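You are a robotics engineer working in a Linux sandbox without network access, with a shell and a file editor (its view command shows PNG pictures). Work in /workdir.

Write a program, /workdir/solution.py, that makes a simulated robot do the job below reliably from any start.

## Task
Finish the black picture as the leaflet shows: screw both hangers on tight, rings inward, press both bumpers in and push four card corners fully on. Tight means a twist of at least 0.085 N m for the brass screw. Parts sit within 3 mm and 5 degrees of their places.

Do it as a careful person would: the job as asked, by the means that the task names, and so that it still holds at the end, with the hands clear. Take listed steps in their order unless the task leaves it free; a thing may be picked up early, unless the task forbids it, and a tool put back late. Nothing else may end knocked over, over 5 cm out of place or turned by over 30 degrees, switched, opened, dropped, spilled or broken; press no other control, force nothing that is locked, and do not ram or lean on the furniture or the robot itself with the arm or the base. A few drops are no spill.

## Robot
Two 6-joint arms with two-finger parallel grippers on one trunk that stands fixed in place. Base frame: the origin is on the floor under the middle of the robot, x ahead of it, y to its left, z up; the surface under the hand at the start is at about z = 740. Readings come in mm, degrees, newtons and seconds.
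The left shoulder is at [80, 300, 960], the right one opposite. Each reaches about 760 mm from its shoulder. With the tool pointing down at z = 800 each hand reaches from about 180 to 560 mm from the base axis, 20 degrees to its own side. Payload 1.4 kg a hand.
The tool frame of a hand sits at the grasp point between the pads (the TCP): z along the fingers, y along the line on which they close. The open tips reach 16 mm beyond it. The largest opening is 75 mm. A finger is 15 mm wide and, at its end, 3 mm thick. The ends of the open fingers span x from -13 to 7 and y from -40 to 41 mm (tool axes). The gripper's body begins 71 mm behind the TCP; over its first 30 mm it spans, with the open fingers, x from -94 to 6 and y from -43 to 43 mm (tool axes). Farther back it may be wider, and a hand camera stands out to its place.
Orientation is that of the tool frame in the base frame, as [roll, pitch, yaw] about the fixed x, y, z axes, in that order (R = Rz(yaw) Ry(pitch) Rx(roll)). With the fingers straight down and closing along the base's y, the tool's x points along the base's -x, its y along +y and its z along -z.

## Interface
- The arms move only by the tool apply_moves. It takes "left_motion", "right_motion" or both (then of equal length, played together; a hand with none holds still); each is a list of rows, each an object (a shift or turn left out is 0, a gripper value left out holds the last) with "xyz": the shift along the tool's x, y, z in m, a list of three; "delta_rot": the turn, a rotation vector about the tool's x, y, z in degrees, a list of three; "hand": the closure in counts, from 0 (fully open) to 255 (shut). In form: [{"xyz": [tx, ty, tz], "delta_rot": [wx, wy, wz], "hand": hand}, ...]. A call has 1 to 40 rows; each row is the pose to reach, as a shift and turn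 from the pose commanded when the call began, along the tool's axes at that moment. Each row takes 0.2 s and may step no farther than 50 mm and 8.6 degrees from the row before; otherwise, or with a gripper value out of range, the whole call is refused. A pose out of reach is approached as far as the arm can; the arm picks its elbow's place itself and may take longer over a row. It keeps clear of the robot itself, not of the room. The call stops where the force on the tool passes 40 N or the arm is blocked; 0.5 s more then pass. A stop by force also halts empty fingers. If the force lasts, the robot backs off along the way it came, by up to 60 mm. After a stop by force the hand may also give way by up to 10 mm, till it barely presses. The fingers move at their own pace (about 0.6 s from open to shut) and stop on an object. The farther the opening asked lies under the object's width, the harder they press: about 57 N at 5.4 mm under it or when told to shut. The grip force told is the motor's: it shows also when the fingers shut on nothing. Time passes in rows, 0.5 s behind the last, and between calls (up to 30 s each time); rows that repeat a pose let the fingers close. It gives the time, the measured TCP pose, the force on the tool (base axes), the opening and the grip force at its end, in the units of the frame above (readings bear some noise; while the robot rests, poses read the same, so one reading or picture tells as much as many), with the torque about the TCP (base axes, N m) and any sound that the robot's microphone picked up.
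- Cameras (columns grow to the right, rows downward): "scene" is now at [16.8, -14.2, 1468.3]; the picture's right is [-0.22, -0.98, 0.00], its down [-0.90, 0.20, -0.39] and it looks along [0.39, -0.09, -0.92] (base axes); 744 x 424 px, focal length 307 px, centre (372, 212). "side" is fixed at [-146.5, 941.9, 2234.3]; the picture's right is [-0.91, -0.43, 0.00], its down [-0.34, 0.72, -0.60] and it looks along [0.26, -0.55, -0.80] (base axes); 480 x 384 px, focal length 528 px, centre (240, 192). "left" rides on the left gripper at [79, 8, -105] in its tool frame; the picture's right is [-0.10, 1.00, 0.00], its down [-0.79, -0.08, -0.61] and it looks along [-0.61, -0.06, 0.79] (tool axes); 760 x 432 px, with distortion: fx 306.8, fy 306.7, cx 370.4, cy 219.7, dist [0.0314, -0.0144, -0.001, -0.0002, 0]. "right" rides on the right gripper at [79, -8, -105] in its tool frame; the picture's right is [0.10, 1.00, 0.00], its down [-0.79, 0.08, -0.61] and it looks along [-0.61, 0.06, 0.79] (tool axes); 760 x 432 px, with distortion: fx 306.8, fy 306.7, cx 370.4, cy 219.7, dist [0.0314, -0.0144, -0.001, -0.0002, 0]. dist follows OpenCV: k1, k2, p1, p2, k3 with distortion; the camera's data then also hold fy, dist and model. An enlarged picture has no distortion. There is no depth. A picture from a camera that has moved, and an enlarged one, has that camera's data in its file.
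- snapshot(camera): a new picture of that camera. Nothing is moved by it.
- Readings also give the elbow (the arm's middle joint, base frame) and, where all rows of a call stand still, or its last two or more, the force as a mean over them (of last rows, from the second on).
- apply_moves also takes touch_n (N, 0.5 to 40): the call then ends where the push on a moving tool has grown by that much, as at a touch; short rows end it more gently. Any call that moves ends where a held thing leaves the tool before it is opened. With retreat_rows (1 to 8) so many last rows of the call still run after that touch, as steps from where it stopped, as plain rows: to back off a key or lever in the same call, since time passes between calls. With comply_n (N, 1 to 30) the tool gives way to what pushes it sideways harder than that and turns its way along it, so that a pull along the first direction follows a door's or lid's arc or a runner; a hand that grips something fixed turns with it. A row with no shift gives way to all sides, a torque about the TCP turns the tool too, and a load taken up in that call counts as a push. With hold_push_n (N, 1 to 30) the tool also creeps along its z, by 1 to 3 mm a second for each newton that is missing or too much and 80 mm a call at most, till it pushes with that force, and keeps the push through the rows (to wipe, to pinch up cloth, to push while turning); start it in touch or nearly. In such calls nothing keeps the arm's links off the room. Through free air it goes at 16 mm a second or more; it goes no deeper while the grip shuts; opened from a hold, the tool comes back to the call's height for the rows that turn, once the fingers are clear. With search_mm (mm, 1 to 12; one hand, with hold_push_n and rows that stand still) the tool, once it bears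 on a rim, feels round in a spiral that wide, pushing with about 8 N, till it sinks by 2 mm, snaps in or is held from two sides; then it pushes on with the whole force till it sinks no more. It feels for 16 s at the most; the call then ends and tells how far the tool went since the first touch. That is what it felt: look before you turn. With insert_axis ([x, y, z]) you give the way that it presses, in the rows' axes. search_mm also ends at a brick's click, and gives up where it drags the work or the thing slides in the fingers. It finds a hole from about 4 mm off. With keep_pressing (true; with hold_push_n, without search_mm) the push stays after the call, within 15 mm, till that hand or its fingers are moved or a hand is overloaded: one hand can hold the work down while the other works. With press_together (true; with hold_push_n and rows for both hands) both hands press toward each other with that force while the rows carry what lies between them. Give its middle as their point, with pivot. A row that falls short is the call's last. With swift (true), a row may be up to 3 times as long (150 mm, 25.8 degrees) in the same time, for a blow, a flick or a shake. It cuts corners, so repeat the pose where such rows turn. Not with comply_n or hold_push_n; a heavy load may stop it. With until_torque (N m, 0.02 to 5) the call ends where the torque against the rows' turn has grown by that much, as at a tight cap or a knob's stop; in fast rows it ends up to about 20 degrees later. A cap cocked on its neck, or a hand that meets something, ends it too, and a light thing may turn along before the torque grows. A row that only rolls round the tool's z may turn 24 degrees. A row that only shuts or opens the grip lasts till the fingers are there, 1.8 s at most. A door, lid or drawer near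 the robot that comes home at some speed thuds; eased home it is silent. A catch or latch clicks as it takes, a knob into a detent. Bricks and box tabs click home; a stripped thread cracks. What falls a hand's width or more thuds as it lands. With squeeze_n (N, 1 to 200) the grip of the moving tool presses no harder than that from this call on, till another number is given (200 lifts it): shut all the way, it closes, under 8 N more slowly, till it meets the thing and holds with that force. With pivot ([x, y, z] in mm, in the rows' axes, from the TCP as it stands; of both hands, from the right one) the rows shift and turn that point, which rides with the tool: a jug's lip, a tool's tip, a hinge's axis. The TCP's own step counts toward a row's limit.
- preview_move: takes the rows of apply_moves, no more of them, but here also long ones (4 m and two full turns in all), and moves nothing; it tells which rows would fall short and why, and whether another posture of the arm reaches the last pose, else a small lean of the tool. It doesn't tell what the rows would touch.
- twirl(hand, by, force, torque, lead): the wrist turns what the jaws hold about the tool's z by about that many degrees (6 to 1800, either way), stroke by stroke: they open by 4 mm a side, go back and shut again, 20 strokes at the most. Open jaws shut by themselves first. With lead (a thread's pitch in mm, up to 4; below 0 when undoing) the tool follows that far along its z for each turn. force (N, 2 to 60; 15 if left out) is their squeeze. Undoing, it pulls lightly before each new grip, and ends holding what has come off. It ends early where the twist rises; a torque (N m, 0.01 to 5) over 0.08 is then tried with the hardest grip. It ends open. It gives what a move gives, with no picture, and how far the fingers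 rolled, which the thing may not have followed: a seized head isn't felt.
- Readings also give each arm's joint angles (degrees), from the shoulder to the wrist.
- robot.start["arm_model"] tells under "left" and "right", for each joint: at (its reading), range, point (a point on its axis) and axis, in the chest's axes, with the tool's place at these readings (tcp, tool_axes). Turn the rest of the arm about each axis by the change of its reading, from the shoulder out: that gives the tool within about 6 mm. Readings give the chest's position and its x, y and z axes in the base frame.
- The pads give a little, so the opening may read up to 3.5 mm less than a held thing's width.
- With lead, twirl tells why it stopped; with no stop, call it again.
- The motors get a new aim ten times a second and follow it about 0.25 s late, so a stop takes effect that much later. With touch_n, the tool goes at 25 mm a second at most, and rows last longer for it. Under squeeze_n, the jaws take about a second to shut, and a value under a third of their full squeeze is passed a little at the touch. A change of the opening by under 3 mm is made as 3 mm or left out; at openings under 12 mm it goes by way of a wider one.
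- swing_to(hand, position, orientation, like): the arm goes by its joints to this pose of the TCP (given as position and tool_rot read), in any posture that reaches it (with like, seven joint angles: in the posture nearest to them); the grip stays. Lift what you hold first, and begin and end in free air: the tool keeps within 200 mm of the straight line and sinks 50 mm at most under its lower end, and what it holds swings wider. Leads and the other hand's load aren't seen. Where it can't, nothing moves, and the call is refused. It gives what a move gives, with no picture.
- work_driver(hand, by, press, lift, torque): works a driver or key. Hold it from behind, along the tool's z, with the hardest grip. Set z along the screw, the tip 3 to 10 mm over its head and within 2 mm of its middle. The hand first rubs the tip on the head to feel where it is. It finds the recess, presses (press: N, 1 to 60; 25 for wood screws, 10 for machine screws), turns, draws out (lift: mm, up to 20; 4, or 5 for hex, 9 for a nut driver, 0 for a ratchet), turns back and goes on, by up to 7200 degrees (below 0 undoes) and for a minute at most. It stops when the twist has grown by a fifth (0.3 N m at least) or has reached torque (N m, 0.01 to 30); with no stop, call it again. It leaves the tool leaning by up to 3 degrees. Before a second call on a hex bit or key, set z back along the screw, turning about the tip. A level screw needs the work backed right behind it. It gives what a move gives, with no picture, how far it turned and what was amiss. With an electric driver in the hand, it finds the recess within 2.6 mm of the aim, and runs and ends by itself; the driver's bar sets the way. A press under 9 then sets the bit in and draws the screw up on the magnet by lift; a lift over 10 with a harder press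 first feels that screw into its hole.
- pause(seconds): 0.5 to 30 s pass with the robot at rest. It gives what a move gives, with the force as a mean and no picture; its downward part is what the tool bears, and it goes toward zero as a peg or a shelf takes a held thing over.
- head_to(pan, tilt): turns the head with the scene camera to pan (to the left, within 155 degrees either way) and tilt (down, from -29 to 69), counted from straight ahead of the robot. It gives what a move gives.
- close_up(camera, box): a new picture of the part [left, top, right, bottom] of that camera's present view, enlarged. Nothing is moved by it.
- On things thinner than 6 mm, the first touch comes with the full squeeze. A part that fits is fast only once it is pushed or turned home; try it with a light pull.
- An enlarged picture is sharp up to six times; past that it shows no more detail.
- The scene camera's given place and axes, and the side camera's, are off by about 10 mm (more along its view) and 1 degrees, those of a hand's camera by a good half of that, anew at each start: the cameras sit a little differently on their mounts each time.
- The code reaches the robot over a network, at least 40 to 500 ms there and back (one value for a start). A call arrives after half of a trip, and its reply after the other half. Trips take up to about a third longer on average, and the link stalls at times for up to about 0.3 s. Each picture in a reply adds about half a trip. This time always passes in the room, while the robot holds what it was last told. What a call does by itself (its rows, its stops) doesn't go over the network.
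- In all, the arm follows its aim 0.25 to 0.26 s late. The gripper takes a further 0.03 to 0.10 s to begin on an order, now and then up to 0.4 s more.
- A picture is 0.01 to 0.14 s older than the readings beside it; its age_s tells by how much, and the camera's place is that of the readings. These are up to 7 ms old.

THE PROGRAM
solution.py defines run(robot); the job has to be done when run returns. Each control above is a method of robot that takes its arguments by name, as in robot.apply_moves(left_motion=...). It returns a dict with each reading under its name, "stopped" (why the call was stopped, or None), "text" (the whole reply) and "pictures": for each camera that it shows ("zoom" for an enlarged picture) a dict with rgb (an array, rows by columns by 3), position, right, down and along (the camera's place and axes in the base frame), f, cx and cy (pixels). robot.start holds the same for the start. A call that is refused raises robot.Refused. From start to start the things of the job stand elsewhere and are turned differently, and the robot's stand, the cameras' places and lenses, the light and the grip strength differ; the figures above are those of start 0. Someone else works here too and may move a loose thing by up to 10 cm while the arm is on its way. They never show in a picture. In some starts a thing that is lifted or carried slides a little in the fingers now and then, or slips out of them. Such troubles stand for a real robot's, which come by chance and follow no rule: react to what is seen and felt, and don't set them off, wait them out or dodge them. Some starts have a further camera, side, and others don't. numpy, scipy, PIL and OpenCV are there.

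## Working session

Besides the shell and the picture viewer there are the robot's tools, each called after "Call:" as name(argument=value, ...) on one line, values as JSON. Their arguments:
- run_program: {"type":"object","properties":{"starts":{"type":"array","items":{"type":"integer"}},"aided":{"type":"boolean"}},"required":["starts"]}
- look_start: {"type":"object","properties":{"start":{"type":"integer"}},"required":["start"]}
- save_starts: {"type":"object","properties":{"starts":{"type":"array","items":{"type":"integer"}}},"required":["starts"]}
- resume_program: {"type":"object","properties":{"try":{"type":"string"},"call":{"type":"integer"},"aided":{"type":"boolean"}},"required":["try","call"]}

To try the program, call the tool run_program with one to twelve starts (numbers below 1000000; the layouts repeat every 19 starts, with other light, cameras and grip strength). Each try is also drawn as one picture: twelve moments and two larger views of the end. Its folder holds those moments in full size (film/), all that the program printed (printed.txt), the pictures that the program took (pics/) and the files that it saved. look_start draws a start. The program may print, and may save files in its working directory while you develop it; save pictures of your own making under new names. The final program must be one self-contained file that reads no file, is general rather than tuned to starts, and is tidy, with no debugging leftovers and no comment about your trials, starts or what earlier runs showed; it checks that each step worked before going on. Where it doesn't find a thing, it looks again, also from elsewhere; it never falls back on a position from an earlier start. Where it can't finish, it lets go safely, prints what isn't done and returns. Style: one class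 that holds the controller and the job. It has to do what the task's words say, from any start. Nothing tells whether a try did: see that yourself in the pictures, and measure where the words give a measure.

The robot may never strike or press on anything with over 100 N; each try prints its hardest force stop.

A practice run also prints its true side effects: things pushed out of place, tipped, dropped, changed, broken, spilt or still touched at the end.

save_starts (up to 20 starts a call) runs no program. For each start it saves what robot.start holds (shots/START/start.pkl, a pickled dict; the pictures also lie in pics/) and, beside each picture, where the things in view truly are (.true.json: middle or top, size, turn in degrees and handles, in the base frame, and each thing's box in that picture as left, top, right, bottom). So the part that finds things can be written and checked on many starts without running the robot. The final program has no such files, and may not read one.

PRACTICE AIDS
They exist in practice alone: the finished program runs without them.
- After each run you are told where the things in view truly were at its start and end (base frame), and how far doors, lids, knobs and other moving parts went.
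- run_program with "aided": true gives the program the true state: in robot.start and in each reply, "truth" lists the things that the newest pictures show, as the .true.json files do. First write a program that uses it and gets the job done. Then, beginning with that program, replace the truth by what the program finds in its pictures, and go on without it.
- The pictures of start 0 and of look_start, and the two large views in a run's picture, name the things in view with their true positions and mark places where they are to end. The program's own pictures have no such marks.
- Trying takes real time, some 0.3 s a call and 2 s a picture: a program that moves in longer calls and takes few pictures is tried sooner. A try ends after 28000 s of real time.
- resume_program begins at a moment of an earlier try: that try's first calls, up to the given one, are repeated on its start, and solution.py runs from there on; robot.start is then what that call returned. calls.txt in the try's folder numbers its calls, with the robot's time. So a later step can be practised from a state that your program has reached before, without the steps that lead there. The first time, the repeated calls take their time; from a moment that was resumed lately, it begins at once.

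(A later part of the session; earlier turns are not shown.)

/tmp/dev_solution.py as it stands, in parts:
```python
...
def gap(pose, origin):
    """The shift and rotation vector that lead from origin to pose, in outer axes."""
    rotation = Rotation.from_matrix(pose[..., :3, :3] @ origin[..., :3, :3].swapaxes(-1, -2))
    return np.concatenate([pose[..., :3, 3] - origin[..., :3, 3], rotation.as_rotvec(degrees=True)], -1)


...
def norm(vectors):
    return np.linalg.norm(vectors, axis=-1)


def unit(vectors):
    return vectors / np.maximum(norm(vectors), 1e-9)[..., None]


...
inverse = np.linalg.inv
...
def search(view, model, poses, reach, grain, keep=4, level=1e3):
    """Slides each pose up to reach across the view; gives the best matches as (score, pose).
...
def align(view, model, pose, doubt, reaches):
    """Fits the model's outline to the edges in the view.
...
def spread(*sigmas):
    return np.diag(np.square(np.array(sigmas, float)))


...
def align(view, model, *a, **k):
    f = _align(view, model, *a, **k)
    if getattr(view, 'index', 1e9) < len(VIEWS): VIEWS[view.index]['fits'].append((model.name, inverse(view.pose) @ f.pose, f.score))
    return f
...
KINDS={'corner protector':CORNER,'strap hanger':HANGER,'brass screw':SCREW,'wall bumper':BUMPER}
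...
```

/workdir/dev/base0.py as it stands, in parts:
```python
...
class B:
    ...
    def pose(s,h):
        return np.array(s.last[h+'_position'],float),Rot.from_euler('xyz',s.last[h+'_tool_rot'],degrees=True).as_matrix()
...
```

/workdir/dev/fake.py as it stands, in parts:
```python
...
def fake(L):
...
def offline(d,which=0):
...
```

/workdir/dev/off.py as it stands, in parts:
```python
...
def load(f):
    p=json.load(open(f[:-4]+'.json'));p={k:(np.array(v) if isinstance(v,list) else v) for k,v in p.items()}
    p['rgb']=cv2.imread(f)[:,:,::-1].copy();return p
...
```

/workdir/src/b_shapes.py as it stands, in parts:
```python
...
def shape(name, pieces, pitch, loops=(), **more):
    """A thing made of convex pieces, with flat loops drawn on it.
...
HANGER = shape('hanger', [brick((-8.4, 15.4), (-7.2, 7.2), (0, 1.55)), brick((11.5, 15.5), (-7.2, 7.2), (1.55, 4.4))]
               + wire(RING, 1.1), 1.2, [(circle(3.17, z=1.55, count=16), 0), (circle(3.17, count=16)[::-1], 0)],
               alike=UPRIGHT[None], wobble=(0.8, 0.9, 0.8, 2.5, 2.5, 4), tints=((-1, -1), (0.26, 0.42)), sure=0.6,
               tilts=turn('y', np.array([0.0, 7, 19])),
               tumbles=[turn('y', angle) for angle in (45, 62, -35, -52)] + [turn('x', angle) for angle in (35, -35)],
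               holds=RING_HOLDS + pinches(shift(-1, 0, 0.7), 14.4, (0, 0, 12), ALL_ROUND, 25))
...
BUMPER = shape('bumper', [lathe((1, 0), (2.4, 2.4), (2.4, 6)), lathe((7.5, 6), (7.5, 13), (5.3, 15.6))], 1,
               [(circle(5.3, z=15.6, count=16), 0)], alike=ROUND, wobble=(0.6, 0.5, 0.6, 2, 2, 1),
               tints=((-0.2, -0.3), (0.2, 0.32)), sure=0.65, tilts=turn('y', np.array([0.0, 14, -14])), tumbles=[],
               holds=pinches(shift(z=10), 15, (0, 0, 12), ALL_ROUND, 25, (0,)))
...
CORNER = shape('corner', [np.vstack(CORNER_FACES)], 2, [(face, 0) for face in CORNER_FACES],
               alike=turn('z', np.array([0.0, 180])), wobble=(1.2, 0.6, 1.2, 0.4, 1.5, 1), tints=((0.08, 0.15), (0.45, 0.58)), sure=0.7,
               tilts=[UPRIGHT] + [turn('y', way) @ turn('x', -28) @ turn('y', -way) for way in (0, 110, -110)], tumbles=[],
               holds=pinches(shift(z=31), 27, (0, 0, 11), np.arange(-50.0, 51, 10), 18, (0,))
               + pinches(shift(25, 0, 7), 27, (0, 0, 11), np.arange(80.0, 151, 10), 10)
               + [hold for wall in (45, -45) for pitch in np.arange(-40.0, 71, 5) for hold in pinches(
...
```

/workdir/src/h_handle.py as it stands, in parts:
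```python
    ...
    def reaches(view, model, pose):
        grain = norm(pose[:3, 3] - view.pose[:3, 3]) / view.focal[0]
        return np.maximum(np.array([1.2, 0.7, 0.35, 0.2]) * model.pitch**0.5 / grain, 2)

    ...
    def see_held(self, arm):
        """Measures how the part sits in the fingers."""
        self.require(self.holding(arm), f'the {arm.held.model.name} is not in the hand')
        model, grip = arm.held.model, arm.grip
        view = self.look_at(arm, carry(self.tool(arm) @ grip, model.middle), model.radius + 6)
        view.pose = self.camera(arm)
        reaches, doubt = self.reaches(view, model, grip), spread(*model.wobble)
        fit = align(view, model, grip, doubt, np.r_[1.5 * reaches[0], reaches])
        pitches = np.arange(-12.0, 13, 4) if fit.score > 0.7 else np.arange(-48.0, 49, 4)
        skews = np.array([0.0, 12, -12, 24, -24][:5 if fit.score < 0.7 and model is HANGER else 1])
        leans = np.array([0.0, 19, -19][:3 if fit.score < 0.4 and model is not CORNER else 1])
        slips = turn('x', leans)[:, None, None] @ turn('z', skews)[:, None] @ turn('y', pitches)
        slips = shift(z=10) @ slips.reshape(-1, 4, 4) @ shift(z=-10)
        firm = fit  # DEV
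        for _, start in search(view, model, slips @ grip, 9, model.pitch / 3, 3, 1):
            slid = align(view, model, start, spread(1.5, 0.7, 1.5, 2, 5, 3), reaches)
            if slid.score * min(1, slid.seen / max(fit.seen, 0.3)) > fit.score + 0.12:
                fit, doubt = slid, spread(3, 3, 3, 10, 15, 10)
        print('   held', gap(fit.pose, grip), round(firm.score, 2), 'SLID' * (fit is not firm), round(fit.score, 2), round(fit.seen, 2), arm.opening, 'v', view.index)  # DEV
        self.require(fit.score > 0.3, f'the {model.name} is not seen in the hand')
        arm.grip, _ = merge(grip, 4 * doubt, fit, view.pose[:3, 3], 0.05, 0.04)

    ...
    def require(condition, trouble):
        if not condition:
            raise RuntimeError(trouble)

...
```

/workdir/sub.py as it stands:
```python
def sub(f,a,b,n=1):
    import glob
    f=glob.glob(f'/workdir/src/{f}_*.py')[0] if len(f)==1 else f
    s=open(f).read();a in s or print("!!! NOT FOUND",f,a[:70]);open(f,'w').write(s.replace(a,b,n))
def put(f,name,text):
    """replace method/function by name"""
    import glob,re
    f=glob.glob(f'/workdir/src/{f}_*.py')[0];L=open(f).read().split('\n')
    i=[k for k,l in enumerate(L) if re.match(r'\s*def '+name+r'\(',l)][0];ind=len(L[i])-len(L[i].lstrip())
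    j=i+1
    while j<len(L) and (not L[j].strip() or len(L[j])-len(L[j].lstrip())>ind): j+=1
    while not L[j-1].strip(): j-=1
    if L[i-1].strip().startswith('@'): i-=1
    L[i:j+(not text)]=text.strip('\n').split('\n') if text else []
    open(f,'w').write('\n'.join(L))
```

View /tmp/m.png

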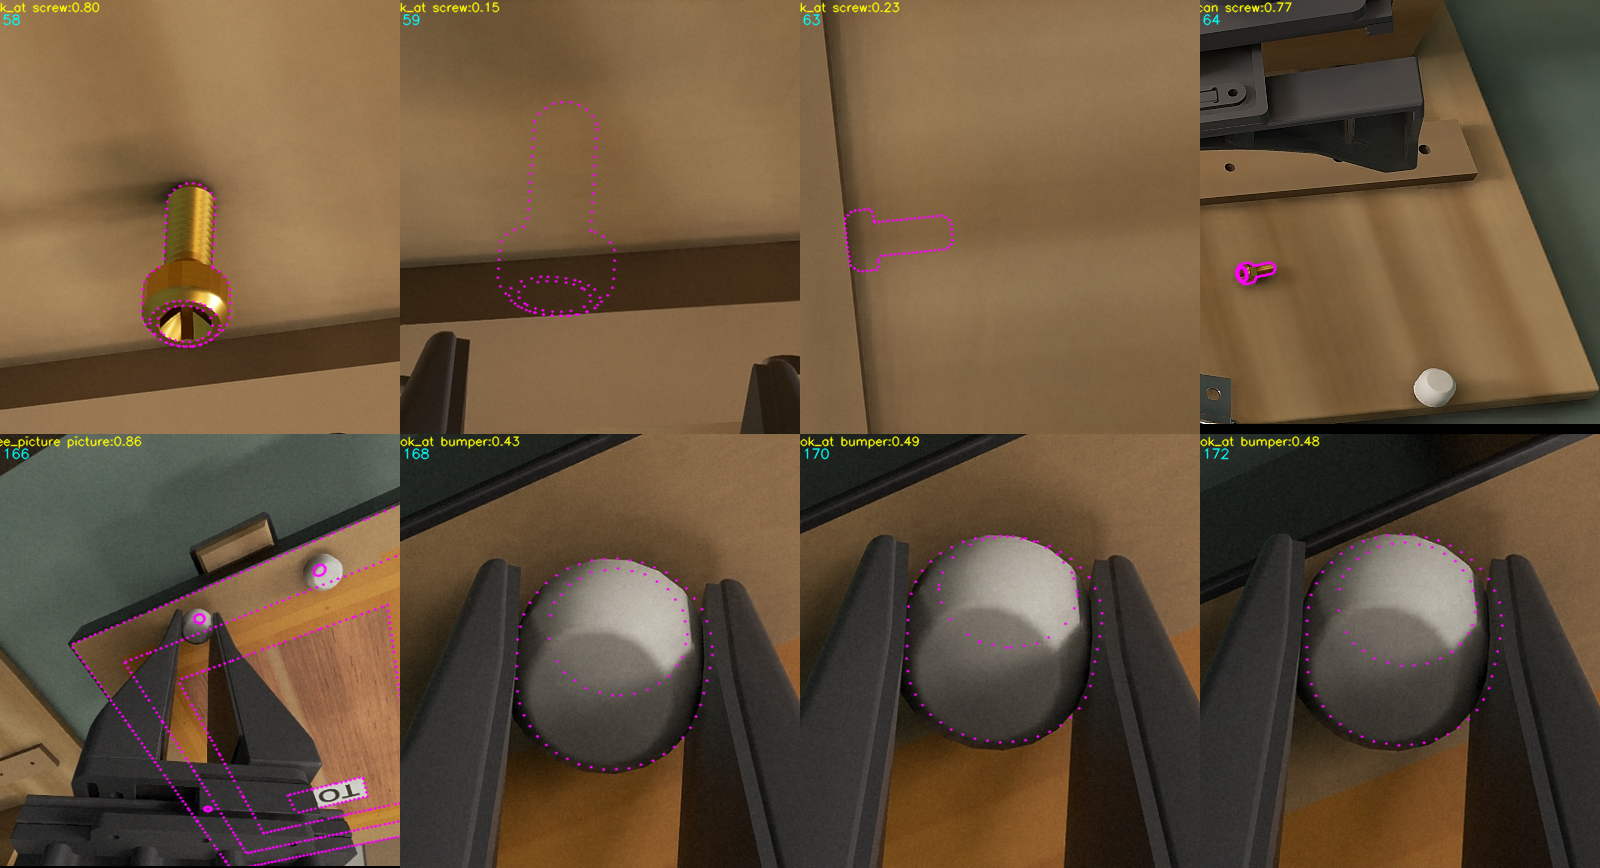

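```bash
cd /workdir && python3 - <<'E'
import glob,re,numpy as np
for f in sorted(glob.glob('runs/04[59]*/out.txt')+glob.glob('runs/05*/out.txt')):
    cur=None;S={}
    for l in open(f):
        w=l.split()
        if w and w[0]=='move': cur=[x for x in w if x in('hanger','screw','bumper','corner')][0]
        if w and w[0]=='held':
            g=np.array(l[l.index('[')+1:l.index(']')].split(),float);r=l[l.index(']')+1:].split()
            if 'SLID' in r: print('    ',f[5:17],cur,g.round(),r)
            else: S.setdefault(cur,[]).append((float(r[1]),float(r[3])))
    if S: print(f[5:17],{k:(min(x[0] for x in v),float(np.median([x[0] for x in v]).round(2))) for k,v in S.items()},'bw',sorted({x[1] for x in S.get('bumper',[])}))
E
sed -n 1,299p src/c_vision.py | grep -n "def " 
```

```text
     045_start85/ screw [-1. -0.  0.  1. -2. -1.] ['0.46', 'SLID', '0.6', '0.83', '8.1', 'v', '44']
     045_start85/ corner [-2. -0.  1.  0. -5. -0.] ['0.66', 'SLID', '0.85', '0.83', '25.8', 'v', '179']
     045_start85/ corner [-2. -0.  1.  0. -5. -0.] ['0.65', 'SLID', '0.83', '0.83', '25.8', 'v', '199']
     045_start85/ corner [-2. -0.  3. -0. -2. -0.] ['0.67', 'SLID', '0.88', '0.81', '25.2', 'v', '219']
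045_start85/ {'hanger': (0.49, 0.56), 'screw': (0.42, 0.75), 'bumper': (0.45, 0.57), 'corner': (0.67, 0.86)} bw [13.3, 13.9]
     045_start87/ hanger [ 0.  0.  1.  1.  0. -0.] ['0.42', 'SLID', '0.62', '0.86', '3.1', 'v', '84']
3:def view_of(picture, pose):
11:def project(view, points):
22:def rays(view, pixels):
28:def on_level(view, pixels, z):
34:def in_picture(view, pixels, margin=0.0):
39:def sample(image, pixels):
44:def blur(image, sigma):
48:def aimed_view(view, point, reach, grain):
61:def outline(view, model, pose, coarseness=1.0):
102:def silhouette(view, pieces, rim=0):
112:def hide(view, pieces, rim=2):
117:def in_view(view, pixels):
124:def edge_field(image, faint=2.5):
131:def search(view, model, poses, reach, grain, keep=4, level=1e3):
158:def find_moved(views, reckoned, shiny, point, reach, grain=0.2):
180:def likeness(view, model, pose):
191:def nearest_edges(view, pixels, normals, shades, reach):
210:def align(view, model, pose, doubt, reaches):
240:def merge(pose, doubt, fit, eye, scatter=0.25, depth_scatter=0.012):
248:def spread(*sigmas):
252:def whitener(doubt):
256:def plan_view(view, z, low, high, grain):
264:def tints(image):
270:def patches(mask, opening=0, least=1):
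279:def match_pattern(plan, places, pattern, yaws):Traceback (most recent call last):
  File "<stdin>", line 6, in <module>
IndexError: list index out of range
```

```bash
cd /workdir && python3 - <<'E'
import glob,re,numpy as np
for f in sorted(glob.glob('runs/049*/out.txt')+glob.glob('runs/05*/out.txt')):
    cur=None;S={}
    for l in open(f):
        w=l.split()
        if w and w[0]=='move': cur=([x for x in w if x in('hanger','screw','bumper','corner')]+[cur])[0]
        if w and w[0]=='held':
            g=np.array(l[l.index('[')+1:l.index(']')].split(),float);r=l[l.index(']')+1:].split()
            if 'SLID' in r:
                if abs(g).max()>8: print('    ',f[5:17],cur,g.round(),*r)
            else: S.setdefault(cur,[]).append((float(r[1]),float(r[3])))
    if S: print(f[5:17],{k:(min(x[0] for x in v),float(np.median([x[0] for x in v]).round(2))) for k,v in S.items()},'bw',sorted({x[1] for x in S.get('bumper',[])}))
E
sed -n 61,101p src/c_vision.py; sed -n 180,248p src/c_vision.py
```

```text
     049_start90/ hanger [  2. -11.  -2.   5.  27. -24.] 0.09 SLID 0.24 0.95 0.0 v 68
     049_start90/ corner [ 29.  -0. -10.   0.  48.  -1.] 0.3 SLID 0.59 0.84 25.4 v 187
049_start90/ {'hanger': (0.51, 0.55), 'screw': (0.53, 0.7), 'bumper': (0.39, 0.47), 'corner': (0.66, 0.87)} bw [13.4, 13.6, 13.8, 14.0]
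049_start91/ {'hanger': (0.54, 0.62), 'screw': (0.7, 0.76), 'bumper': (0.4, 0.52), 'corner': (0.63, 0.83)} bw [13.3, 13.7]
049_start92/ {'hanger': (0.56, 0.6), 'screw': (0.73, 0.78), 'bumper': (0.5, 0.6), 'corner': (0.61, 0.81)} bw [13.3, 13.4, 13.8, 13.9, 14.1]
     049_start94/ hanger [  2.   0.   2.  21. -16.  21.] 0.13 SLID 0.48 0.89 0.4 v 83
049_start94/ {'hanger': (0.4, 0.61), 'screw': (0.68, 0.79), 'bumper': (0.46, 0.55), 'corner': (0.65, 0.87)} bw [13.3, 13.7]
051_start113 {'hanger': (0.51, 0.63), 'screw': (0.67, 0.72)} bw []
051_start95/ {'hanger': (0.5, 0.6), 'screw': (0.62, 0.76)} bw []
051_start97/ {'hanger': (0.54, 0.62), 'screw': (0.67, 0.74)} bw []
051_start98/ {'hanger': (0.54, 0.64), 'screw': (0.46, 0.62)} bw []
     052_start114 bumper [-0. -3. -1. 19. -0.  0.] 0.35 SLID 0.55 0.78 14.4 v 170
052_start114 {'hanger': (0.5, 0.61), 'screw': (0.68, 0.78), 'bumper': (0.44, 0.56), 'corner': (0.63, 0.84)} bw [13.4, 13.8, 14.4, 15.0]
     052_start116 corner [ -4.  -0.   5.   0. -13.   1.] 0.46 SLID 0.78 0.8 25.5 v 255
052_start116 {'hanger': (0.42, 0.58), 'screw': (0.6, 0.76), 'bumper': (0.49, 0.64), 'corner': (0.56, 0.79)} bw [12.9, 13.3, 13.7]
     052_start117 hanger [-3. -0.  0.  0. 12.  0.] 0.36 SLID 0.63 0.92 21.9 v 40
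     052_start117 bumper [ 0. -3. -1. 20.  0. -2.] 0.25 SLID 0.62 0.81 14.6 v 216
     052_start117 corner [ -9.  -1.   1.  -0. -20.  -1.] 0.68 SLID 0.82 0.75 25.8 v 291
052_start117 {'hanger': (0.57, 0.61), 'screw': (0.53, 0.68), 'bumper': (0.46, 0.55), 'corner': (0.75, 0.86)} bw [13.3, 13.4, 14.6, 15.1]
052_start132 {'hanger': (0.53, 0.63), 'screw': (0.61, 0.79), 'bumper': (0.5, 0.53), 'corner': (0.69, 0.86)} bw [13.7, 14.0]
053_start137 {'hanger': (0.6, 0.63), 'screw': (0.72, 0.86)} bw []
053_start140 {'hanger': (0.55, 0.58), 'screw': (0.67, 0.78), 'bumper': (0.52, 0.64), 'corner': (0.64, 0.86)} bw [13.3, 13.9]
     053_start141 bumper [ -6.   1.  -6.  -1. -50.  -1.] 0.3 SLID 0.43 0.8 14.6 v 168
     053_start141 bumper [ -1.   0.  -2.  -0. -12.  -0.] 0.36 SLID 0.49 0.84 14.6 v 170
     053_start141 corner [ -7.   0.   2.  -0. -16.   0.] 0.66 SLID 0.79 0.8 25.5 v 237
053_start141 {'hanger': (0.55, 0.62), 'screw': (0.68, 0.76), 'bumper': (0.32, 0.55), 'corner': (0.64, 0.76)} bw [13.4, 13.7, 14.0, 14.3, 14.6]
     053_start151 hanger [-0. -2.  0. 19. -6. 24.] 0.22 SLID 0.52 0.82 0.4 v 76
053_start151 {'hanger': (0.54, 0.61), 'screw': (0.76, 0.8), 'bumper': (0.54, 0.58), 'corner': (0.61, 0.83)} bw [13.2, 13.4, 13.9]
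def outline(view, model, pose, coarseness=1.0):
    """Points of the model's outline in this view, their outward normals in the picture and their shades.

    A shade of 1 says that the inside is the brighter side, -1 the darker, 0 either.
    """
    starts, ends, owners, shades, hulls = [], [], [], [], []
    for index, piece in enumerate(model.pieces):
        pixels = project(view, carry(pose, piece))
        order = cv2.convexHull(pixels.astype(np.float32), returnPoints=False).ravel()
        hulls.append(pixels[order])
        starts.append(piece[order])
        ends.append(piece[np.roll(order, -1)])
        owners += [index] * len(order)
        shades += [0] * len(order)
    eye = carry(inverse(pose), view.pose[:3, 3])
    for loop, shade in model.loops:
        if unit(np.cross(loop[1] - loop[0], loop[2] - loop[1])) @ unit(eye - loop[0]) > 0.1:
            starts.append(np.roll(loop, -1, 0))
            ends.append(loop)
            owners += [-1] * len(loop)
            shades += [shade] * len(loop)
    if not starts:
        return np.zeros((0, 3)), np.zeros((0, 2)), np.zeros(0)
    starts, ends, owners = np.vstack(starts), np.vstack(ends), np.array(owners)
    lengths = norm(np.cross(ends - starts, unit(starts - eye))) / (model.pitch * coarseness)
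    lengths = np.maximum(lengths, np.where(owners < 0, 1 / coarseness, 1e-6))
    marks = np.arange(0.5, lengths.sum())
    edge = np.searchsorted(np.cumsum(lengths), marks)
    left = (np.cumsum(lengths)[edge] - marks) / lengths[edge]
    points = ends[edge] + (starts - ends)[edge] * left[:, None]
    tangents = unit(project(view, carry(pose, ends)) - project(view, carry(pose, starts)))[edge]
    normals = tangents[:, ::-1] * (1, -1)
    beyond = project(view, carry(pose, points)) + normals * 0.2 * view.focal[0] / norm(eye)
    free = np.ones(len(points), bool)
    for index, hull in enumerate(hulls):
        outward = (np.roll(hull, -1, 0) - hull)[:, ::-1] * (1, -1)
        covered = (beyond @ outward.T < (hull * outward).sum(1)).all(1)
        free &= ~covered | (owners[edge] == index) | (owners[edge] < 0)
    return points[free], normals[free], np.array(shades)[edge][free]


def likeness(view, model, pose):
    """How well the model, so posed, accounts for the picture (0 to 1), and the colour inside it."""
    near = aimed_view(view, carry(pose, model.middle), 1.3 * model.radius + 3, model.pitch / 2)
    points, normals, _ = outline(near, model, pose)
    field = edge_field(near.image, 6.0) * ~near.hidden
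    column, row = np.rint(project(near, carry(pose, points)) + normals * [[[-0.7]], [[0.7]]]).astype(int).T
    agreement = (field[row, column].T * (normals[:, 0] - 1j * normals[:, 1])**2).real.max(0).mean()
    inside = near.image[silhouette(near, [carry(pose, piece) for piece in model.pieces]) & ~near.hidden]
    return agreement, np.median(inside, axis=0) if len(inside) else np.zeros(3)


def nearest_edges(view, pixels, normals, shades, reach):
    """How far along each normal the likeliest edge lies, and how clear it is (0 to 1)."""
    steps = np.arange(-np.ceil(reach) - 1.5, np.ceil(reach) + 1.6, 0.5)
    line = pixels[:, None] + normals[:, None] * steps[:, None]
    side = normals[:, None, ::-1] * (1, -1)
    strips = [sample(view.image, line + side * k) for k in (-1.2, 0, 1.2)]
    profile = sum(strips) / 3
    across = norm(profile[:, 4:] + profile[:, 3:-1] - profile[:, 1:-3] - profile[:, :-4]) / 3
    along = norm(strips[2] - strips[0])[:, 2:-2] / 2.4
    before, here, after = across[:, :-2], across[:, 1:-1], across[:, 2:]
    clear = np.clip((here**2 - along[:, 1:-1]**2) / (here**2 + along[:, 1:-1]**2 + 9), 0, 1)
    merit = clear * np.sqrt(here) * np.exp(-(steps[3:-3] / reach)**2) * ((here >= before) & (here > after))
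    merit *= (profile[:, 5:-1] - profile[:, 1:-5]).sum(2) * shades[:, None] <= 0
    best = np.arange(len(pixels)), merit.argmax(1)
    curve = np.minimum(before[best] + after[best] - 2 * here[best], -1e-6)
    offsets = steps[3:-3][best[1]] + np.clip((before[best] - after[best]) / curve / 4, -0.3, 0.3)
    return offsets, clear[best] * (merit[best] > 0)


def align(view, model, pose, doubt, reaches):
    """Fits the model's outline to the edges in the view.

    The doubt is the covariance of the pose as stepped() moves it; the reaches
    are the search widths in pixels. Gives the pose, its new doubt and the
    share of the outline that lies on clear edges.
    """
    prior, firmness, score = pose, inverse(doubt), 0.0
    for reach in reaches:
        points, normals, shades = outline(view, model, pose)
        pixels = project(view, carry(pose, points))
        seen = in_view(view, pixels)
        if seen.sum() < 12:
            return Record(pose=prior, doubt=inverse(firmness), score=0.0, seen=0.0)
        points, normals, pixels = points[seen], normals[seen], pixels[seen]
        offsets, clear = nearest_edges(view, pixels, normals, shades[seen], reach)
        world = carry(pose, points)
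        motions = [axis for axis in np.eye(3)] + [np.radians(np.cross(axis, world - pose[:3, 3])) for axis in np.eye(3)]
        slopes = np.array([((project(view, world + 0.01 * motion) - pixels) * normals).sum(1) * 100
                           for motion in motions]).T
        step, drift = np.zeros(6), gap(pose, prior)
        for width in np.maximum(np.array([1, 0.5, 0.25, 0.15]) * reach, 0.6):
            weights = clear / (1 + ((offsets - slopes @ step) / width)**2)**2 / (2 * width)**2
            doubt = inverse(slopes.T * weights @ slopes + firmness)
            step = doubt @ (slopes.T @ (weights * offsets) - firmness @ drift)
        pose = stepped(pose, step)
        score = np.mean(clear * np.exp(-((offsets - slopes @ step) / 1.5)**2))
    return Record(pose=pose, doubt=doubt, score=score, seen=seen.mean())


def merge(pose, doubt, fit, eye, scatter=0.25, depth_scatter=0.012):
    """Weighs a pose against a fit seen from the eye, whose depth is little sure. Gives the pose and its doubt."""
    sight = np.r_[fit.pose[:3, 3] - eye, 0, 0, 0]
    noise = fit.doubt + spread(*[scatter] * 3, 0.5, 0.5, 0.5) + np.outer(sight, sight) * depth_scatter**2
    gain = doubt @ inverse(doubt + noise)
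    return stepped(pose, gain @ gap(fit.pose, pose)), doubt - gain @ doubt


def spread(*sigmas):
```

```bash
cd /workdir && cat > dev/t_sq.py <<'E'
exec(open('dev/fake.py').read())
for d in ['053_start141','053_start140','049_start90','049_start91','052_start114']:
    job,get=offline(d,0);V=pickle.load(open(f'runs/{d}/views.pkl','rb'));cur=None
    for l in open(f'runs/{d}/out.txt'):
        w=l.split()
        if w and w[0]=='move': cur='bumper' in w
        if w and w[0]=='held' and cur:
            i=int(w[-1]);v=get(i);P=v.pose@V[i]['fits'][0][1];g=inverse(V[i]['tool'])@P;y=unit(g[1,:3]*(1,1,0));o=[]
            for s,b in ((1,1),(.96,1),(.92,1),(.96,1.02),(.92,1.04),(.96,.96),(.98,.98)):
                S=np.diag([b,b,1])+(s-b)*np.outer(y,y)
                m=shape('bumper',[p@S for p in BUMPER.pieces],1,[(l@S,k) for l,k in BUMPER.loops]);r=job.reaches(v,m,P)
                o.append(align(v,m,P,spread(*BUMPER.wobble),np.r_[1.5*r[0],r]).score)
            print(d,i,V[i]['opening'],np.array(o))
E
python3 dev/t_sq.py
```

```text
053_start141 151 13.4 [0.6  0.62 0.41 0.58 0.43 0.38 0.51]
053_start141 152 13.4 [0.54 0.55 0.38 0.58 0.41 0.44 0.49]
053_start141 156 13.7 [0.54 0.43 0.44 0.42 0.35 0.38 0.34]
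053_start141 163 14.0 [0.32 0.27 0.25 0.25 0.33 0.33 0.3 ]
053_start141 164 14.0 [0.35 0.35 0.35 0.39 0.39 0.33 0.3 ]
053_start141 168 14.6 [0.36 0.36 0.36 0.42 0.44 0.37 0.41]
053_start141 170 14.6 [0.37 0.37 0.38 0.42 0.4  0.43 0.43]
053_start141 172 14.6 [0.41 0.39 0.43 0.39 0.4  0.41 0.39]
053_start141 174 14.3 [0.48 0.42 0.37 0.38 0.35 0.43 0.42]
053_start141 184 13.4 [0.57 0.55 0.44 0.58 0.39 0.48 0.5 ]
053_start141 185 13.4 [0.67 0.68 0.47 0.62 0.41 0.39 0.56]
053_start141 189 13.7 [0.71 0.55 0.44 0.48 0.33 0.44 0.5 ]
053_start140 180 13.3 [0.56 0.68 0.48 0.64 0.42 0.41 0.5 ]
053_start140 181 13.3 [0.58 0.65 0.48 0.63 0.42 0.39 0.5 ]
053_start140 185 13.9 [0.66 0.5  0.37 0.53 0.34 0.38 0.43]
053_start140 192 13.3 [0.54 0.66 0.5  0.56 0.42 0.38 0.56]
053_start140 193 13.3 [0.56 0.67 0.54 0.58 0.4  0.43 0.56]
053_start140 197 13.9 [0.68 0.6  0.42 0.52 0.35 0.39 0.53]
053_start140 199 13.9 [0.7  0.57 0.4  0.53 0.33 0.37 0.56]
053_start140 201 13.9 [0.66 0.54 0.43 0.52 0.35 0.39 0.54]
053_start140 203 13.9 [0.71 0.55 0.44 0.54 0.35 0.39 0.54]
049_start90 138 13.6 [0.26 0.25 0.23 0.25 0.25 0.19 0.23]
049_start90 139 13.6 [0.46 0.48 0.3  0.49 0.36 0.34 0.36]
049_start90 143 14.0 [0.43 0.37 0.24 0.36 0.36 0.33 0.4 ]
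049_start90 150 13.4 [0.49 0.55 0.28 0.57 0.31 0.23 0.38]
049_start90 151 13.4 [0.48 0.46 0.29 0.54 0.32 0.3  0.35]
049_start90 155 13.8 [0.52 0.3  0.29 0.39 0.28 0.31 0.34]
049_start90 157 13.8 [0.54 0.33 0.31 0.38 0.28 0.32 0.36]
049_start90 159 13.8 [0.54 0.31 0.32 0.41 0.28 0.3  0.34]
049_start91 145 13.3 [0.54 0.68 0.57 0.5  0.42 0.5  0.6 ]
049_start91 146 13.3 [0.44 0.5  0.48 0.41 0.38 0.52 0.55]
049_start91 150 13.7 [0.52 0.51 0.43 0.44 0.37 0.34 0.6 ]
049_start91 157 13.3 [0.52 0.61 0.49 0.42 0.33 0.41 0.52]
049_start91 158 13.3 [0.53 0.6  0.44 0.44 0.33 0.43 0.49]
049_start91 162 13.7 [0.57 0.44 0.4  0.42 0.39 0.32 0.4 ]
052_start114 160 13.4 [0.76 0.62 0.41 0.63 0.42 0.38 0.81]
052_start114 161 13.4 [0.72 0.57 0.38 0.63 0.39 0.38 0.62]
052_start114 165 13.4 [0.45 0.44 0.31 0.45 0.39 0.45 0.41]
052_start114 166 13.4 [0.47 0.4  0.39 0.55 0.33 0.46 0.51]
052_start114 170 14.4 [0.44 0.42 0.39 0.37 0.39 0.45 0.41]
052_start114 171 14.4 [0.61 0.62 0.44 0.57 0.33 0.46 0.55]
052_start114 175 15.0 [0.62 0.53 0.44 0.46 0.32 0.31 0.44]
052_start114 182 13.4 [0.57 0.53 0.36 0.59 0.32 0.41 0.44]
052_start114 183 13.4 [0.55 0.61 0.38 0.58 0.37 0.35 0.52]
052_start114 187 13.8 [0.59 0.39 0.33 0.37 0.31 0.33 0.37]
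```

```bash
cd /workdir && python3 - <<'E'
exec(open('/workdir/sub.py').read())
sub('h',"leans = np.array([0.0, 19, -19][:3 if fit.score < 0.4 and model is not CORNER else 1])","leans = np.array([0.0, 19, -19, 9, -9][:1 if fit.score > 0.42 or model is CORNER else 3 if model is HANGER else 5])")
sub('h',"""        for _, start in search(view, model, slips @ grip, 9, model.pitch / 3, 3, 1):
            slid = align(view, model, start, spread(1.5, 0.7, 1.5, 2, 5, 3), reaches)
            if slid.score * min(1, slid.seen / max(fit.seen, 0.3)) > fit.score + 0.12:
                fit, doubt = slid, spread(3, 3, 3, 10, 15, 10)
""","""        bar, seen = fit.score + 0.1, max(fit.seen, 0.3)
        for some in (slips[slips[:, 0, 0] > 0.97], slips[slips[:, 0, 0] <= 0.97]):
            for _, start in search(view, model, some @ grip, 9, model.pitch / 3, 3, 1) if len(some) else ():
                slid = align(view, model, start, spread(1.5, 0.7, 1.5, 3, 5, 3), reaches)
                merit = slid.score * min(1, slid.seen / seen) - norm(gap(slid.pose, grip)[3:]) / 400
                if merit > bar:
                    bar, fit, doubt = merit, slid, spread(3, 3, 3, 10, 15, 10)
""")
sub('h',"self.require(fit.score > 0.3, f'the {model.name} is not seen in the hand')","self.require(fit.score > (0.22 if model is BUMPER else 0.3), f'the {model.name} is not seen in the hand')")
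E
cat > dev/t_held.py <<'E'
exec(open('dev/fake.py').read())
for d,ii in [('053_start141',(163,164,168,237)),('049_start90',(68,187,138)),('052_start114',(170,)),('052_start117',(40,216,291)),('053_start151',(76,)),('049_start94',(83,)),('052_start116',(255,))]:
    job,get=offline(d,0);V=pickle.load(open(f'runs/{d}/views.pkl','rb'))
    for l in open(f'runs/{d}/out.txt'):
        w=l.split()
        if w and w[0]=='held' and int(w[-1]) in ii:
            i=int(w[-1]);print(d,l.strip())
            v=get(i);name,P,_=V[i]['fits'][0];arm=[a for a in job.arms if a.name==V[i]['arm']][0]
            cam=inverse(V[i]['tool'])@V[i]['pose'];job.camera=lambda a:cam;job.look_at=lambda *a:v;job.holding=lambda a:True
            arm.held=Record(model={m.name:m for m in KINDS.values()}[name]);arm.grip=cam@P;arm.opening=V[i]['opening'];t=time.time()
            try: job.see_held(arm)
            except RuntimeError as e: print(e)
E
python3 dev/t_held.py
```

```text
053_start141 held [-0.32 -0.14 -0.2  -0.96  1.08 -0.02] 0.32  0.32 0.77 14.0 v 163
   held [-1.39  2.16 -1.04 -8.69 -3.89 -0.13] 0.31 SLID 0.47 0.78 14.0 v 1163
053_start141 held [-0.33  0.01 -0.13 -0.34  1.5   0.04] 0.33  0.33 0.77 14.0 v 164
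   held [ 0.33  1.97 -1.59 -7.55 -1.11 -0.19] 0.34 SLID 0.5 0.76 14.0 v 1164
053_start141 held [ -6.07   1.19  -5.56  -0.65 -49.58  -0.77] 0.3 SLID 0.43 0.8 14.6 v 168
   held [-0.24  0.12 -0.16  0.33 -0.23  0.  ] 0.36  0.36 0.78 14.6 v 1168
053_start141 held [ -7.18   0.09   1.96  -0.02 -16.42   0.43] 0.66 SLID 0.79 0.8 25.5 v 237
   held [-0.15 -0.    0.22 -0.   -0.    0.04] 0.66  0.66 0.78 25.5 v 1237
049_start90 held [  2.07 -10.53  -2.23   4.68  26.58 -23.73] 0.09 SLID 0.24 0.95 0.0 v 68
   held [  4.43 -10.13  -5.07   7.21  37.07 -23.1 ] 0.1 SLID 0.32 0.89 0.0 v 1068
049_start90 held [-1.45 -0.18 -1.51 -0.1  -0.3  -0.26] 0.23 SLID 0.55 0.8 13.6 v 138
   held [-1.25  0.13 -1.19 -0.63  2.62 -0.02] 0.26 SLID 0.63 0.8 13.6 v 1138
049_start90 held [28.61 -0.43 -9.95  0.16 47.55 -0.64] 0.3 SLID 0.59 0.84 25.4 v 187
   held [ 0.98  0.42  3.85 -0.74 -7.96  0.  ] 0.31 SLID 0.57 0.83 25.4 v 1187
052_start114 held [-0.18 -3.   -0.74 18.65 -0.45  0.22] 0.35 SLID 0.55 0.78 14.4 v 170
   held [ 0.05 -0.18 -0.04  0.42  0.17 -0.07] 0.43  0.43 0.76 14.4 v 1170
052_start117 held [-3.26 -0.17  0.22  0.02 11.68  0.14] 0.36 SLID 0.63 0.92 21.9 v 40
   held [-1.47  0.03 -1.03 -0.34  1.43  0.05] 0.39 SLID 0.66 0.93 21.9 v 1040
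052_start117 held [ 0.33 -2.99 -1.34 20.06  0.12 -1.56] 0.25 SLID 0.62 0.81 14.6 v 216
   held [ 0.45 -2.85 -1.15 20.31  0.17 -1.09] 0.29 SLID 0.59 0.82 14.6 v 1216
052_start117 held [ -8.61  -0.71   1.39  -0.14 -20.28  -0.55] 0.68 SLID 0.82 0.75 25.8 v 291
   held [-2.4  -0.63 -0.51  1.22 -5.93 -0.33] 0.68 SLID 0.83 0.74 25.8 v 1291
053_start151 held [-0.43 -1.66  0.19 19.22 -5.71 24.28] 0.22 SLID 0.52 0.82 0.4 v 76
   held [-0.71 -1.83 -0.01 19.28 -5.71 23.73] 0.22 SLID 0.5 0.82 0.4 v 1076
049_start94 held [  2.27   0.34   2.17  20.97 -15.81  20.71] 0.13 SLID 0.48 0.89 0.4 v 83
   held [  2.69   0.12   2.24  20.21 -15.61  20.4 ] 0.13 SLID 0.47 0.91 0.4 v 1083
052_start116 held [ -4.31  -0.27   4.58   0.07 -12.84   0.67] 0.46 SLID 0.78 0.8 25.5 v 255
   held [ -5.71   0.33   4.62  -0.25 -12.37   0.28] 0.47 SLID 0.78 0.79 25.5 v 1255
```

```bash
cd /workdir && python3 - <<'E'
exec(open('/workdir/sub.py').read())
sub('h',"bar, seen = fit.score + 0.1,","bar, seen = fit.score + 0.08,")
E
python3 dev/t_held.py | grep -A1 -E "v (168|237|291|187)$"; grep -B6 -A6 "v 237$" runs/053_start141/out.txt | cut -c1-180; grep -E "stow" runs/053*/out.txt | cut -c1-150; sed -n 1,300p src/d_motion.py | sed -n 184,300p
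```

```text
053_start141 held [ -6.07   1.19  -5.56  -0.65 -49.58  -0.77] 0.3 SLID 0.43 0.8 14.6 v 168
   held [-0.24  0.12 -0.16  0.33 -0.23  0.  ] 0.36  0.36 0.78 14.6 v 1168
053_start141 held [ -7.18   0.09   1.96  -0.02 -16.42   0.43] 0.66 SLID 0.79 0.8 25.5 v 237
   held [-2.1   0.17 -0.29 -0.31 -5.05  0.03] 0.66 SLID 0.78 0.78 25.5 v 1237
--
049_start90 held [28.61 -0.43 -9.95  0.16 47.55 -0.64] 0.3 SLID 0.59 0.84 25.4 v 187
   held [ 0.98  0.42  3.85 -0.74 -7.96  0.  ] 0.31 SLID 0.57 0.83 25.4 v 1187
--
052_start117 held [ -8.61  -0.71   1.39  -0.14 -20.28  -0.55] 0.68 SLID 0.82 0.75 25.8 v 291
   held [-2.4  -0.63 -0.51  1.22 -5.93 -0.33] 0.68 SLID 0.83 0.74 25.8 v 1291
move lower left corner left 27 -20.0 1.07 relay # 554 900.3
   first lower left corner [-0.2   0.55 -2.06 -0.04  0.42 -0.25] 0.99 v 233
   see lower left corner [ 0.38 -0.09 -0.42 -0.03 -0.01  0.08] 0.93 0.82 v 234
   see lower left corner [ 0.34 -0.78 -0.29 -0.04 -0.3  -0.12] 0.92 0.79 v 235
   pinch 0.96 8 w 25.5 [-0.31  0.08 -0.48 -0.17 -0.05 -0.07]
   held [-0.25 -0.34 -0.18 -0.09  0.24  0.07] 0.69  0.69 0.76 25.5 v 236
   held [ -7.18   0.09   1.96  -0.02 -16.42   0.43] 0.66 SLID 0.79 0.8 25.5 v 237
move lower left corner right 52 0.0 1.19  # 578 936.9
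   first lower left corner [-0.5   5.84 -1.84 -0.64  0.34 10.4 ] 0.76 v 238
   see lower left corner [-0.4   0.1   0.49  0.16 -0.18 -0.03] 0.84 1.0 v 239
   see lower left corner [-0.17  0.35 -0.72 -0.14 -0.02  0.21] 0.81 0.86 v 240
   pinch 0.46 1 w 51.0 [-0.07  0.15 -1.3   0.24  0.09  0.29]
   held [-1.54 -0.65  0.47  0.44 -3.54 -1.62] 0.68 SLID 0.83 0.78 51.0 v 241
runs/053_start137/out.txt:   stow err [ 0.04  0.81 59.26 -0.07 -0.53  0.11] F [ 0.3 -0.8  2.4] w 41.8 # 404
runs/053_start137/out.txt:   stow err [25.1  -6.74 69.28 -1.28 -4.35  0.56] F [ 1.6 -1.   0.5] w 41.8 # 409
runs/053_start137/out.txt:   stow err [17.7  -5.43 64.16 -0.68 -3.15 -0.21] F [ 0.8 -0.2  1. ] w 41.8 # 412
runs/053_start137/out.txt:   stow err [11.99 -1.68 64.08 -0.55 -2.25  0.33] F [ 0.7 -0.3  2.2] w 41.8 # 415
runs/053_start137/out.txt:   stow err [15.69 -2.31 63.97 -0.49 -2.75  0.12] F [ 1.6 -0.4  3.2] w 41.8 # 417
runs/053_start137/out.txt:   stow err [ 2.77 -1.93 54.42 -0.2  -0.54 -0.06] F [ 1.9 -0.5 -0.4] w 41.8 # 422
runs/053_start137/out.txt:   stow err [ 5.47 -1.37  9.48 -0.16 -1.04 -0.27] F [ 0.6 -1.9  0.8] w 41.8 # 423
runs/053_start140/out.txt:   stow err [ 2.72 -0.93 55.34 -0.05 -0.44 -0.03] F [ 0.5 -0.4 -0.3] w 41.8 # 421
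runs/053_start140/out.txt:   stow err [10.37 -1.95 10.53 -0.35 -2.14 -0.13] F [-2.1  0.4 -0.6] w 41.8 # 422
runs/053_start141/out.txt:   stow err [-1.97  1.73 46.74  0.35  0.28 -0.05] F [ 0.   0.2 -2.9] w 41.7 # 305
runs/053_start141/out.txt:   stow err [-1.45  2.84  1.44  0.35  0.28  0.1 ] F [ 1.   0.  -0.1] w 41.7 # 306
runs/053_start151/out.txt:   stow err [-0.63 -0.31 49.13  0.02  0.08  0.18] F [-0.3 -0.1 -2.9] w 41.8 # 344
runs/053_start151/out.txt:   stow err [ 0.57 -0.84 -0.79  0.   -0.13 -0.33] F [ 0.2  0.7 -1.2] w 41.8 # 345
    def send(self, arm, aims, opening=None, **options):
        """Plays joint aims as rows. Tells whether they all ran."""
        aims = np.vstack([arm.aim, np.clip(aims, JOINT_LOW + 0.3, JOINT_HIGH - 0.3)])
        poses = arm_frames(arm.side, aims)[0]
        counts = 1 + (norm(gap(poses[1:], poses[:-1]).reshape(-1, 2, 3)) / LONGEST_ROW).max(1).astype(int)
        aims = np.vstack([np.linspace(a, b, count + 1)[1:] for a, b, count in zip(aims, aims[1:], counts)])
        for first in range(0, len(aims), 40):
            batch = aims[first:first + 40]
            poses = inverse(arm_frames(arm.side, arm.aim)[0]) @ arm_frames(arm.side, batch)[0]
            rows = [{'xyz': (step[:3] / 1000).tolist(), 'delta_rot': step[3:].tolist()}
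                    for step in gap(poses, np.eye(4)).round(4)]
            if opening is not None:
                rows[0]['hand'] = round(255 * (1 - opening / FULL_OPENING))
            self.take_in(self.robot.apply_moves(**{arm.name + '_motion': rows}, **options))
            if self.reply['stopped'] or 'out of reach' in self.reply['text']:
                arm.aim, arm.slack, arm.pressing = arm.joints, np.zeros(6), np.zeros(6)
                return False
            arm.aim = batch[-1]
        return True

    def rows_along(self, arm, waypoints, stride):
        """Joint rows along the waypoints that start and end gently, stride mm apart at the most."""
        fine = np.vstack([np.linspace(a, b, 30) for a, b in zip(waypoints, waypoints[1:])])
        poses = arm_frames(arm.side, fine)[0]
        steps = gap(poses[1:], poses[:-1])
        spent = np.r_[0, np.cumsum(np.maximum(norm(steps[:, :3]) / stride, norm(steps[:, 3:]) / min(7, stride / 2)))]
        ease = min(0.4, spent[-1] / 4)
        marks = np.linspace(ease, spent[-1] - ease, int(np.ceil(spent[-1] - 2 * ease)) + 1)
        marks = np.r_[marks, spent[-1]] if spent[-1] > 1 else spent[-1:]
        return np.array([np.interp(marks, spent, column) for column in fine.T]).T

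    @staticmethod
    def burden(arm, joints):
        """The joint torques that bear the load in the hand."""
        if not arm.weight:
            return np.zeros(6)
        return force_torques(arm.side, joints, carry(arm.grip, arm.held.model.middle), (0, 0, arm.weight))

    def droop(self, arm, joints):
        """By how much the joints must aim beyond their place to bear the load in the hand."""
        return self.burden(arm, joints) / STIFFNESS

    def push(self, arm, tool, point, force, stride=10.0, hold=0):
        """Aims the joints so that the tool, were it at this pose, would press with the force at its point."""
        joints = self.joints_for(arm, tool)
        arm.pressing = force_torques(arm.side, joints, point, np.array(force, float))
        aim = joints + self.droop(arm, joints) + arm.pressing * (1 / STIFFNESS + np.r_[0, arm.faults[SAG], 0])
        return self.send(arm, np.vstack([self.rows_along(arm, [arm.aim, aim], stride)] + [aim] * hold))

    def follow(self, arm, rows, opening=None, learn=1.0):
        """Takes the joints through the rows, aiming ahead of each joint by its friction.

        Learn is the share of the lag at the end that later aims make up for: none where the way may end in a touch.
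        """
        slacks, slack, before = [], arm.slack, arm.joints
        for row in rows:
            slack, before = np.where(np.abs(row - before) > 0.015, np.sign(row - before), slack), row
            slacks.append(slack)
        aims = rows + np.array(slacks) * arm.stiction + self.droop(arm, rows)
        lead_in = self.rows_along(arm, [arm.aim, aims[0]], 40)[:-1]
        reversed_by, arm.pressing = slack - arm.slack, np.zeros(6)
        if not self.send(arm, np.vstack([lead_in, aims, aims[-1], aims[-1]]), opening):
            return False
        arm.slack = slack
        lag = rows[-1] - arm.joints
        if np.abs(lag).max() < 3:
            arm.stiction = np.clip(arm.stiction + 0.03 * learn * np.clip(lag, -0.4, 0.4) * reversed_by, 0.08, 0.8)
            arm.aim = arm.aim + learn * (arm.joints + slack * arm.stiction + self.droop(arm, arm.joints) - arm.aim)
        return True

    def travel(self, arm, goal, opening=None):
        """Goes to the joint goal by a free way."""
        path = self.plan_path(arm, goal)
        return path is not None and self.follow(arm, self.rows_along(arm, path, 36 if arm.held else 42), opening)

    def glide(self, arm, *tools, stride=12.0, opening=None, learn=1.0):
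        """Goes in straight lines through the tool poses."""
        tools = [self.tool(arm), *tools]
        poses = [stepped(a, gap(b, a) * share) for a, b in zip(tools, tools[1:]) for share in (0.25, 0.5, 0.75, 1)]
        path = np.vstack([arm.joints, self.joints_for(arm, np.array(poses))])
        return self.follow(arm, self.rows_along(arm, path, stride), opening, learn)

    def swoop(self, arm, tool, point, height, learn):
        """Comes down to that height over the tool pose, turning a little about the point so that no joint sticks."""
        end = shift(z=height) @ tool
        out = unit(arm_frames(arm.side, arm.joints)[3][:3, 3] * (1, 1, 0) - (80, 300 * arm.side, 0))
        twists = [np.r_[0, 0, 12, 2 * out + pitch * np.cross((0, 0, 1), out) + (0, 0, 2)] for pitch in (1, -1)]
        starts = np.array([stepped(tool @ shift(*point), step) for step in twists]) @ shift(*-point)
        turns = np.abs(self.joints_for(arm, starts) - self.joints_for(arm, tool))[:, 1:4].min(1)
        return self.glide(arm, starts[turns.argmax()], end, stride=2.2, learn=learn)

    def settle(self, arm, tool, point, tolerance, weights=(1, 1, 0.4)):
        """Nudges the tool until its point (tool axes) is where it would be at the given pose. Gives the error left."""
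        goal, weights = tool @ shift(*point), np.r_[weights, 0.25, 0.25, 0.25]
        for attempt in range(20):
            error = gap(goal, self.tool(arm) @ shift(*point)) * weights
            if max(norm(error[:3]), 1.5 * norm(error[3:])) < tolerance * (1 + attempt / 16) or attempt == 19:
                return norm(error[:3])
            poses = self.tool(arm, arm.joints + np.vstack([np.zeros(6), 0.1 * np.eye(6)])) @ shift(*point)
            slopes = (gap(poses[1:], poses[0]) * weights * 10).T
            aim = arm.aim + 0.8 * np.linalg.solve(slopes.T @ slopes + 0.08 * np.eye(6), slopes.T @ error)
            if np.abs(aim - arm.joints - self.droop(arm, arm.joints)).max() > 2.5:
                return norm(error[:3])
            self.send(arm, np.array([aim, aim]))

    def nudge(self, arm, step, stride=2.5):
        """Shifts the aim by a small step from where it is."""
        change = self.joints_for(arm, shift(*step) @ self.tool(arm)) - self.joints_for(arm, self.tool(arm))
        return self.send(arm, self.rows_along(arm, [arm.aim, arm.aim + change], stride))

    def set_jaws(self, arm, opening, squeeze=200.0):
        self.send(arm, np.array([arm.aim] * 2), min(opening, FULL_OPENING), squeeze_n=squeeze)

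    def park(self, arm):
        """Folds the arm away, out of the scene camera's view and the other arm's way."""
        return np.abs(arm.joints - arm.rest).max() < 4 or self.travel(arm, arm.rest) or self.travel(arm, arm.rest)
```

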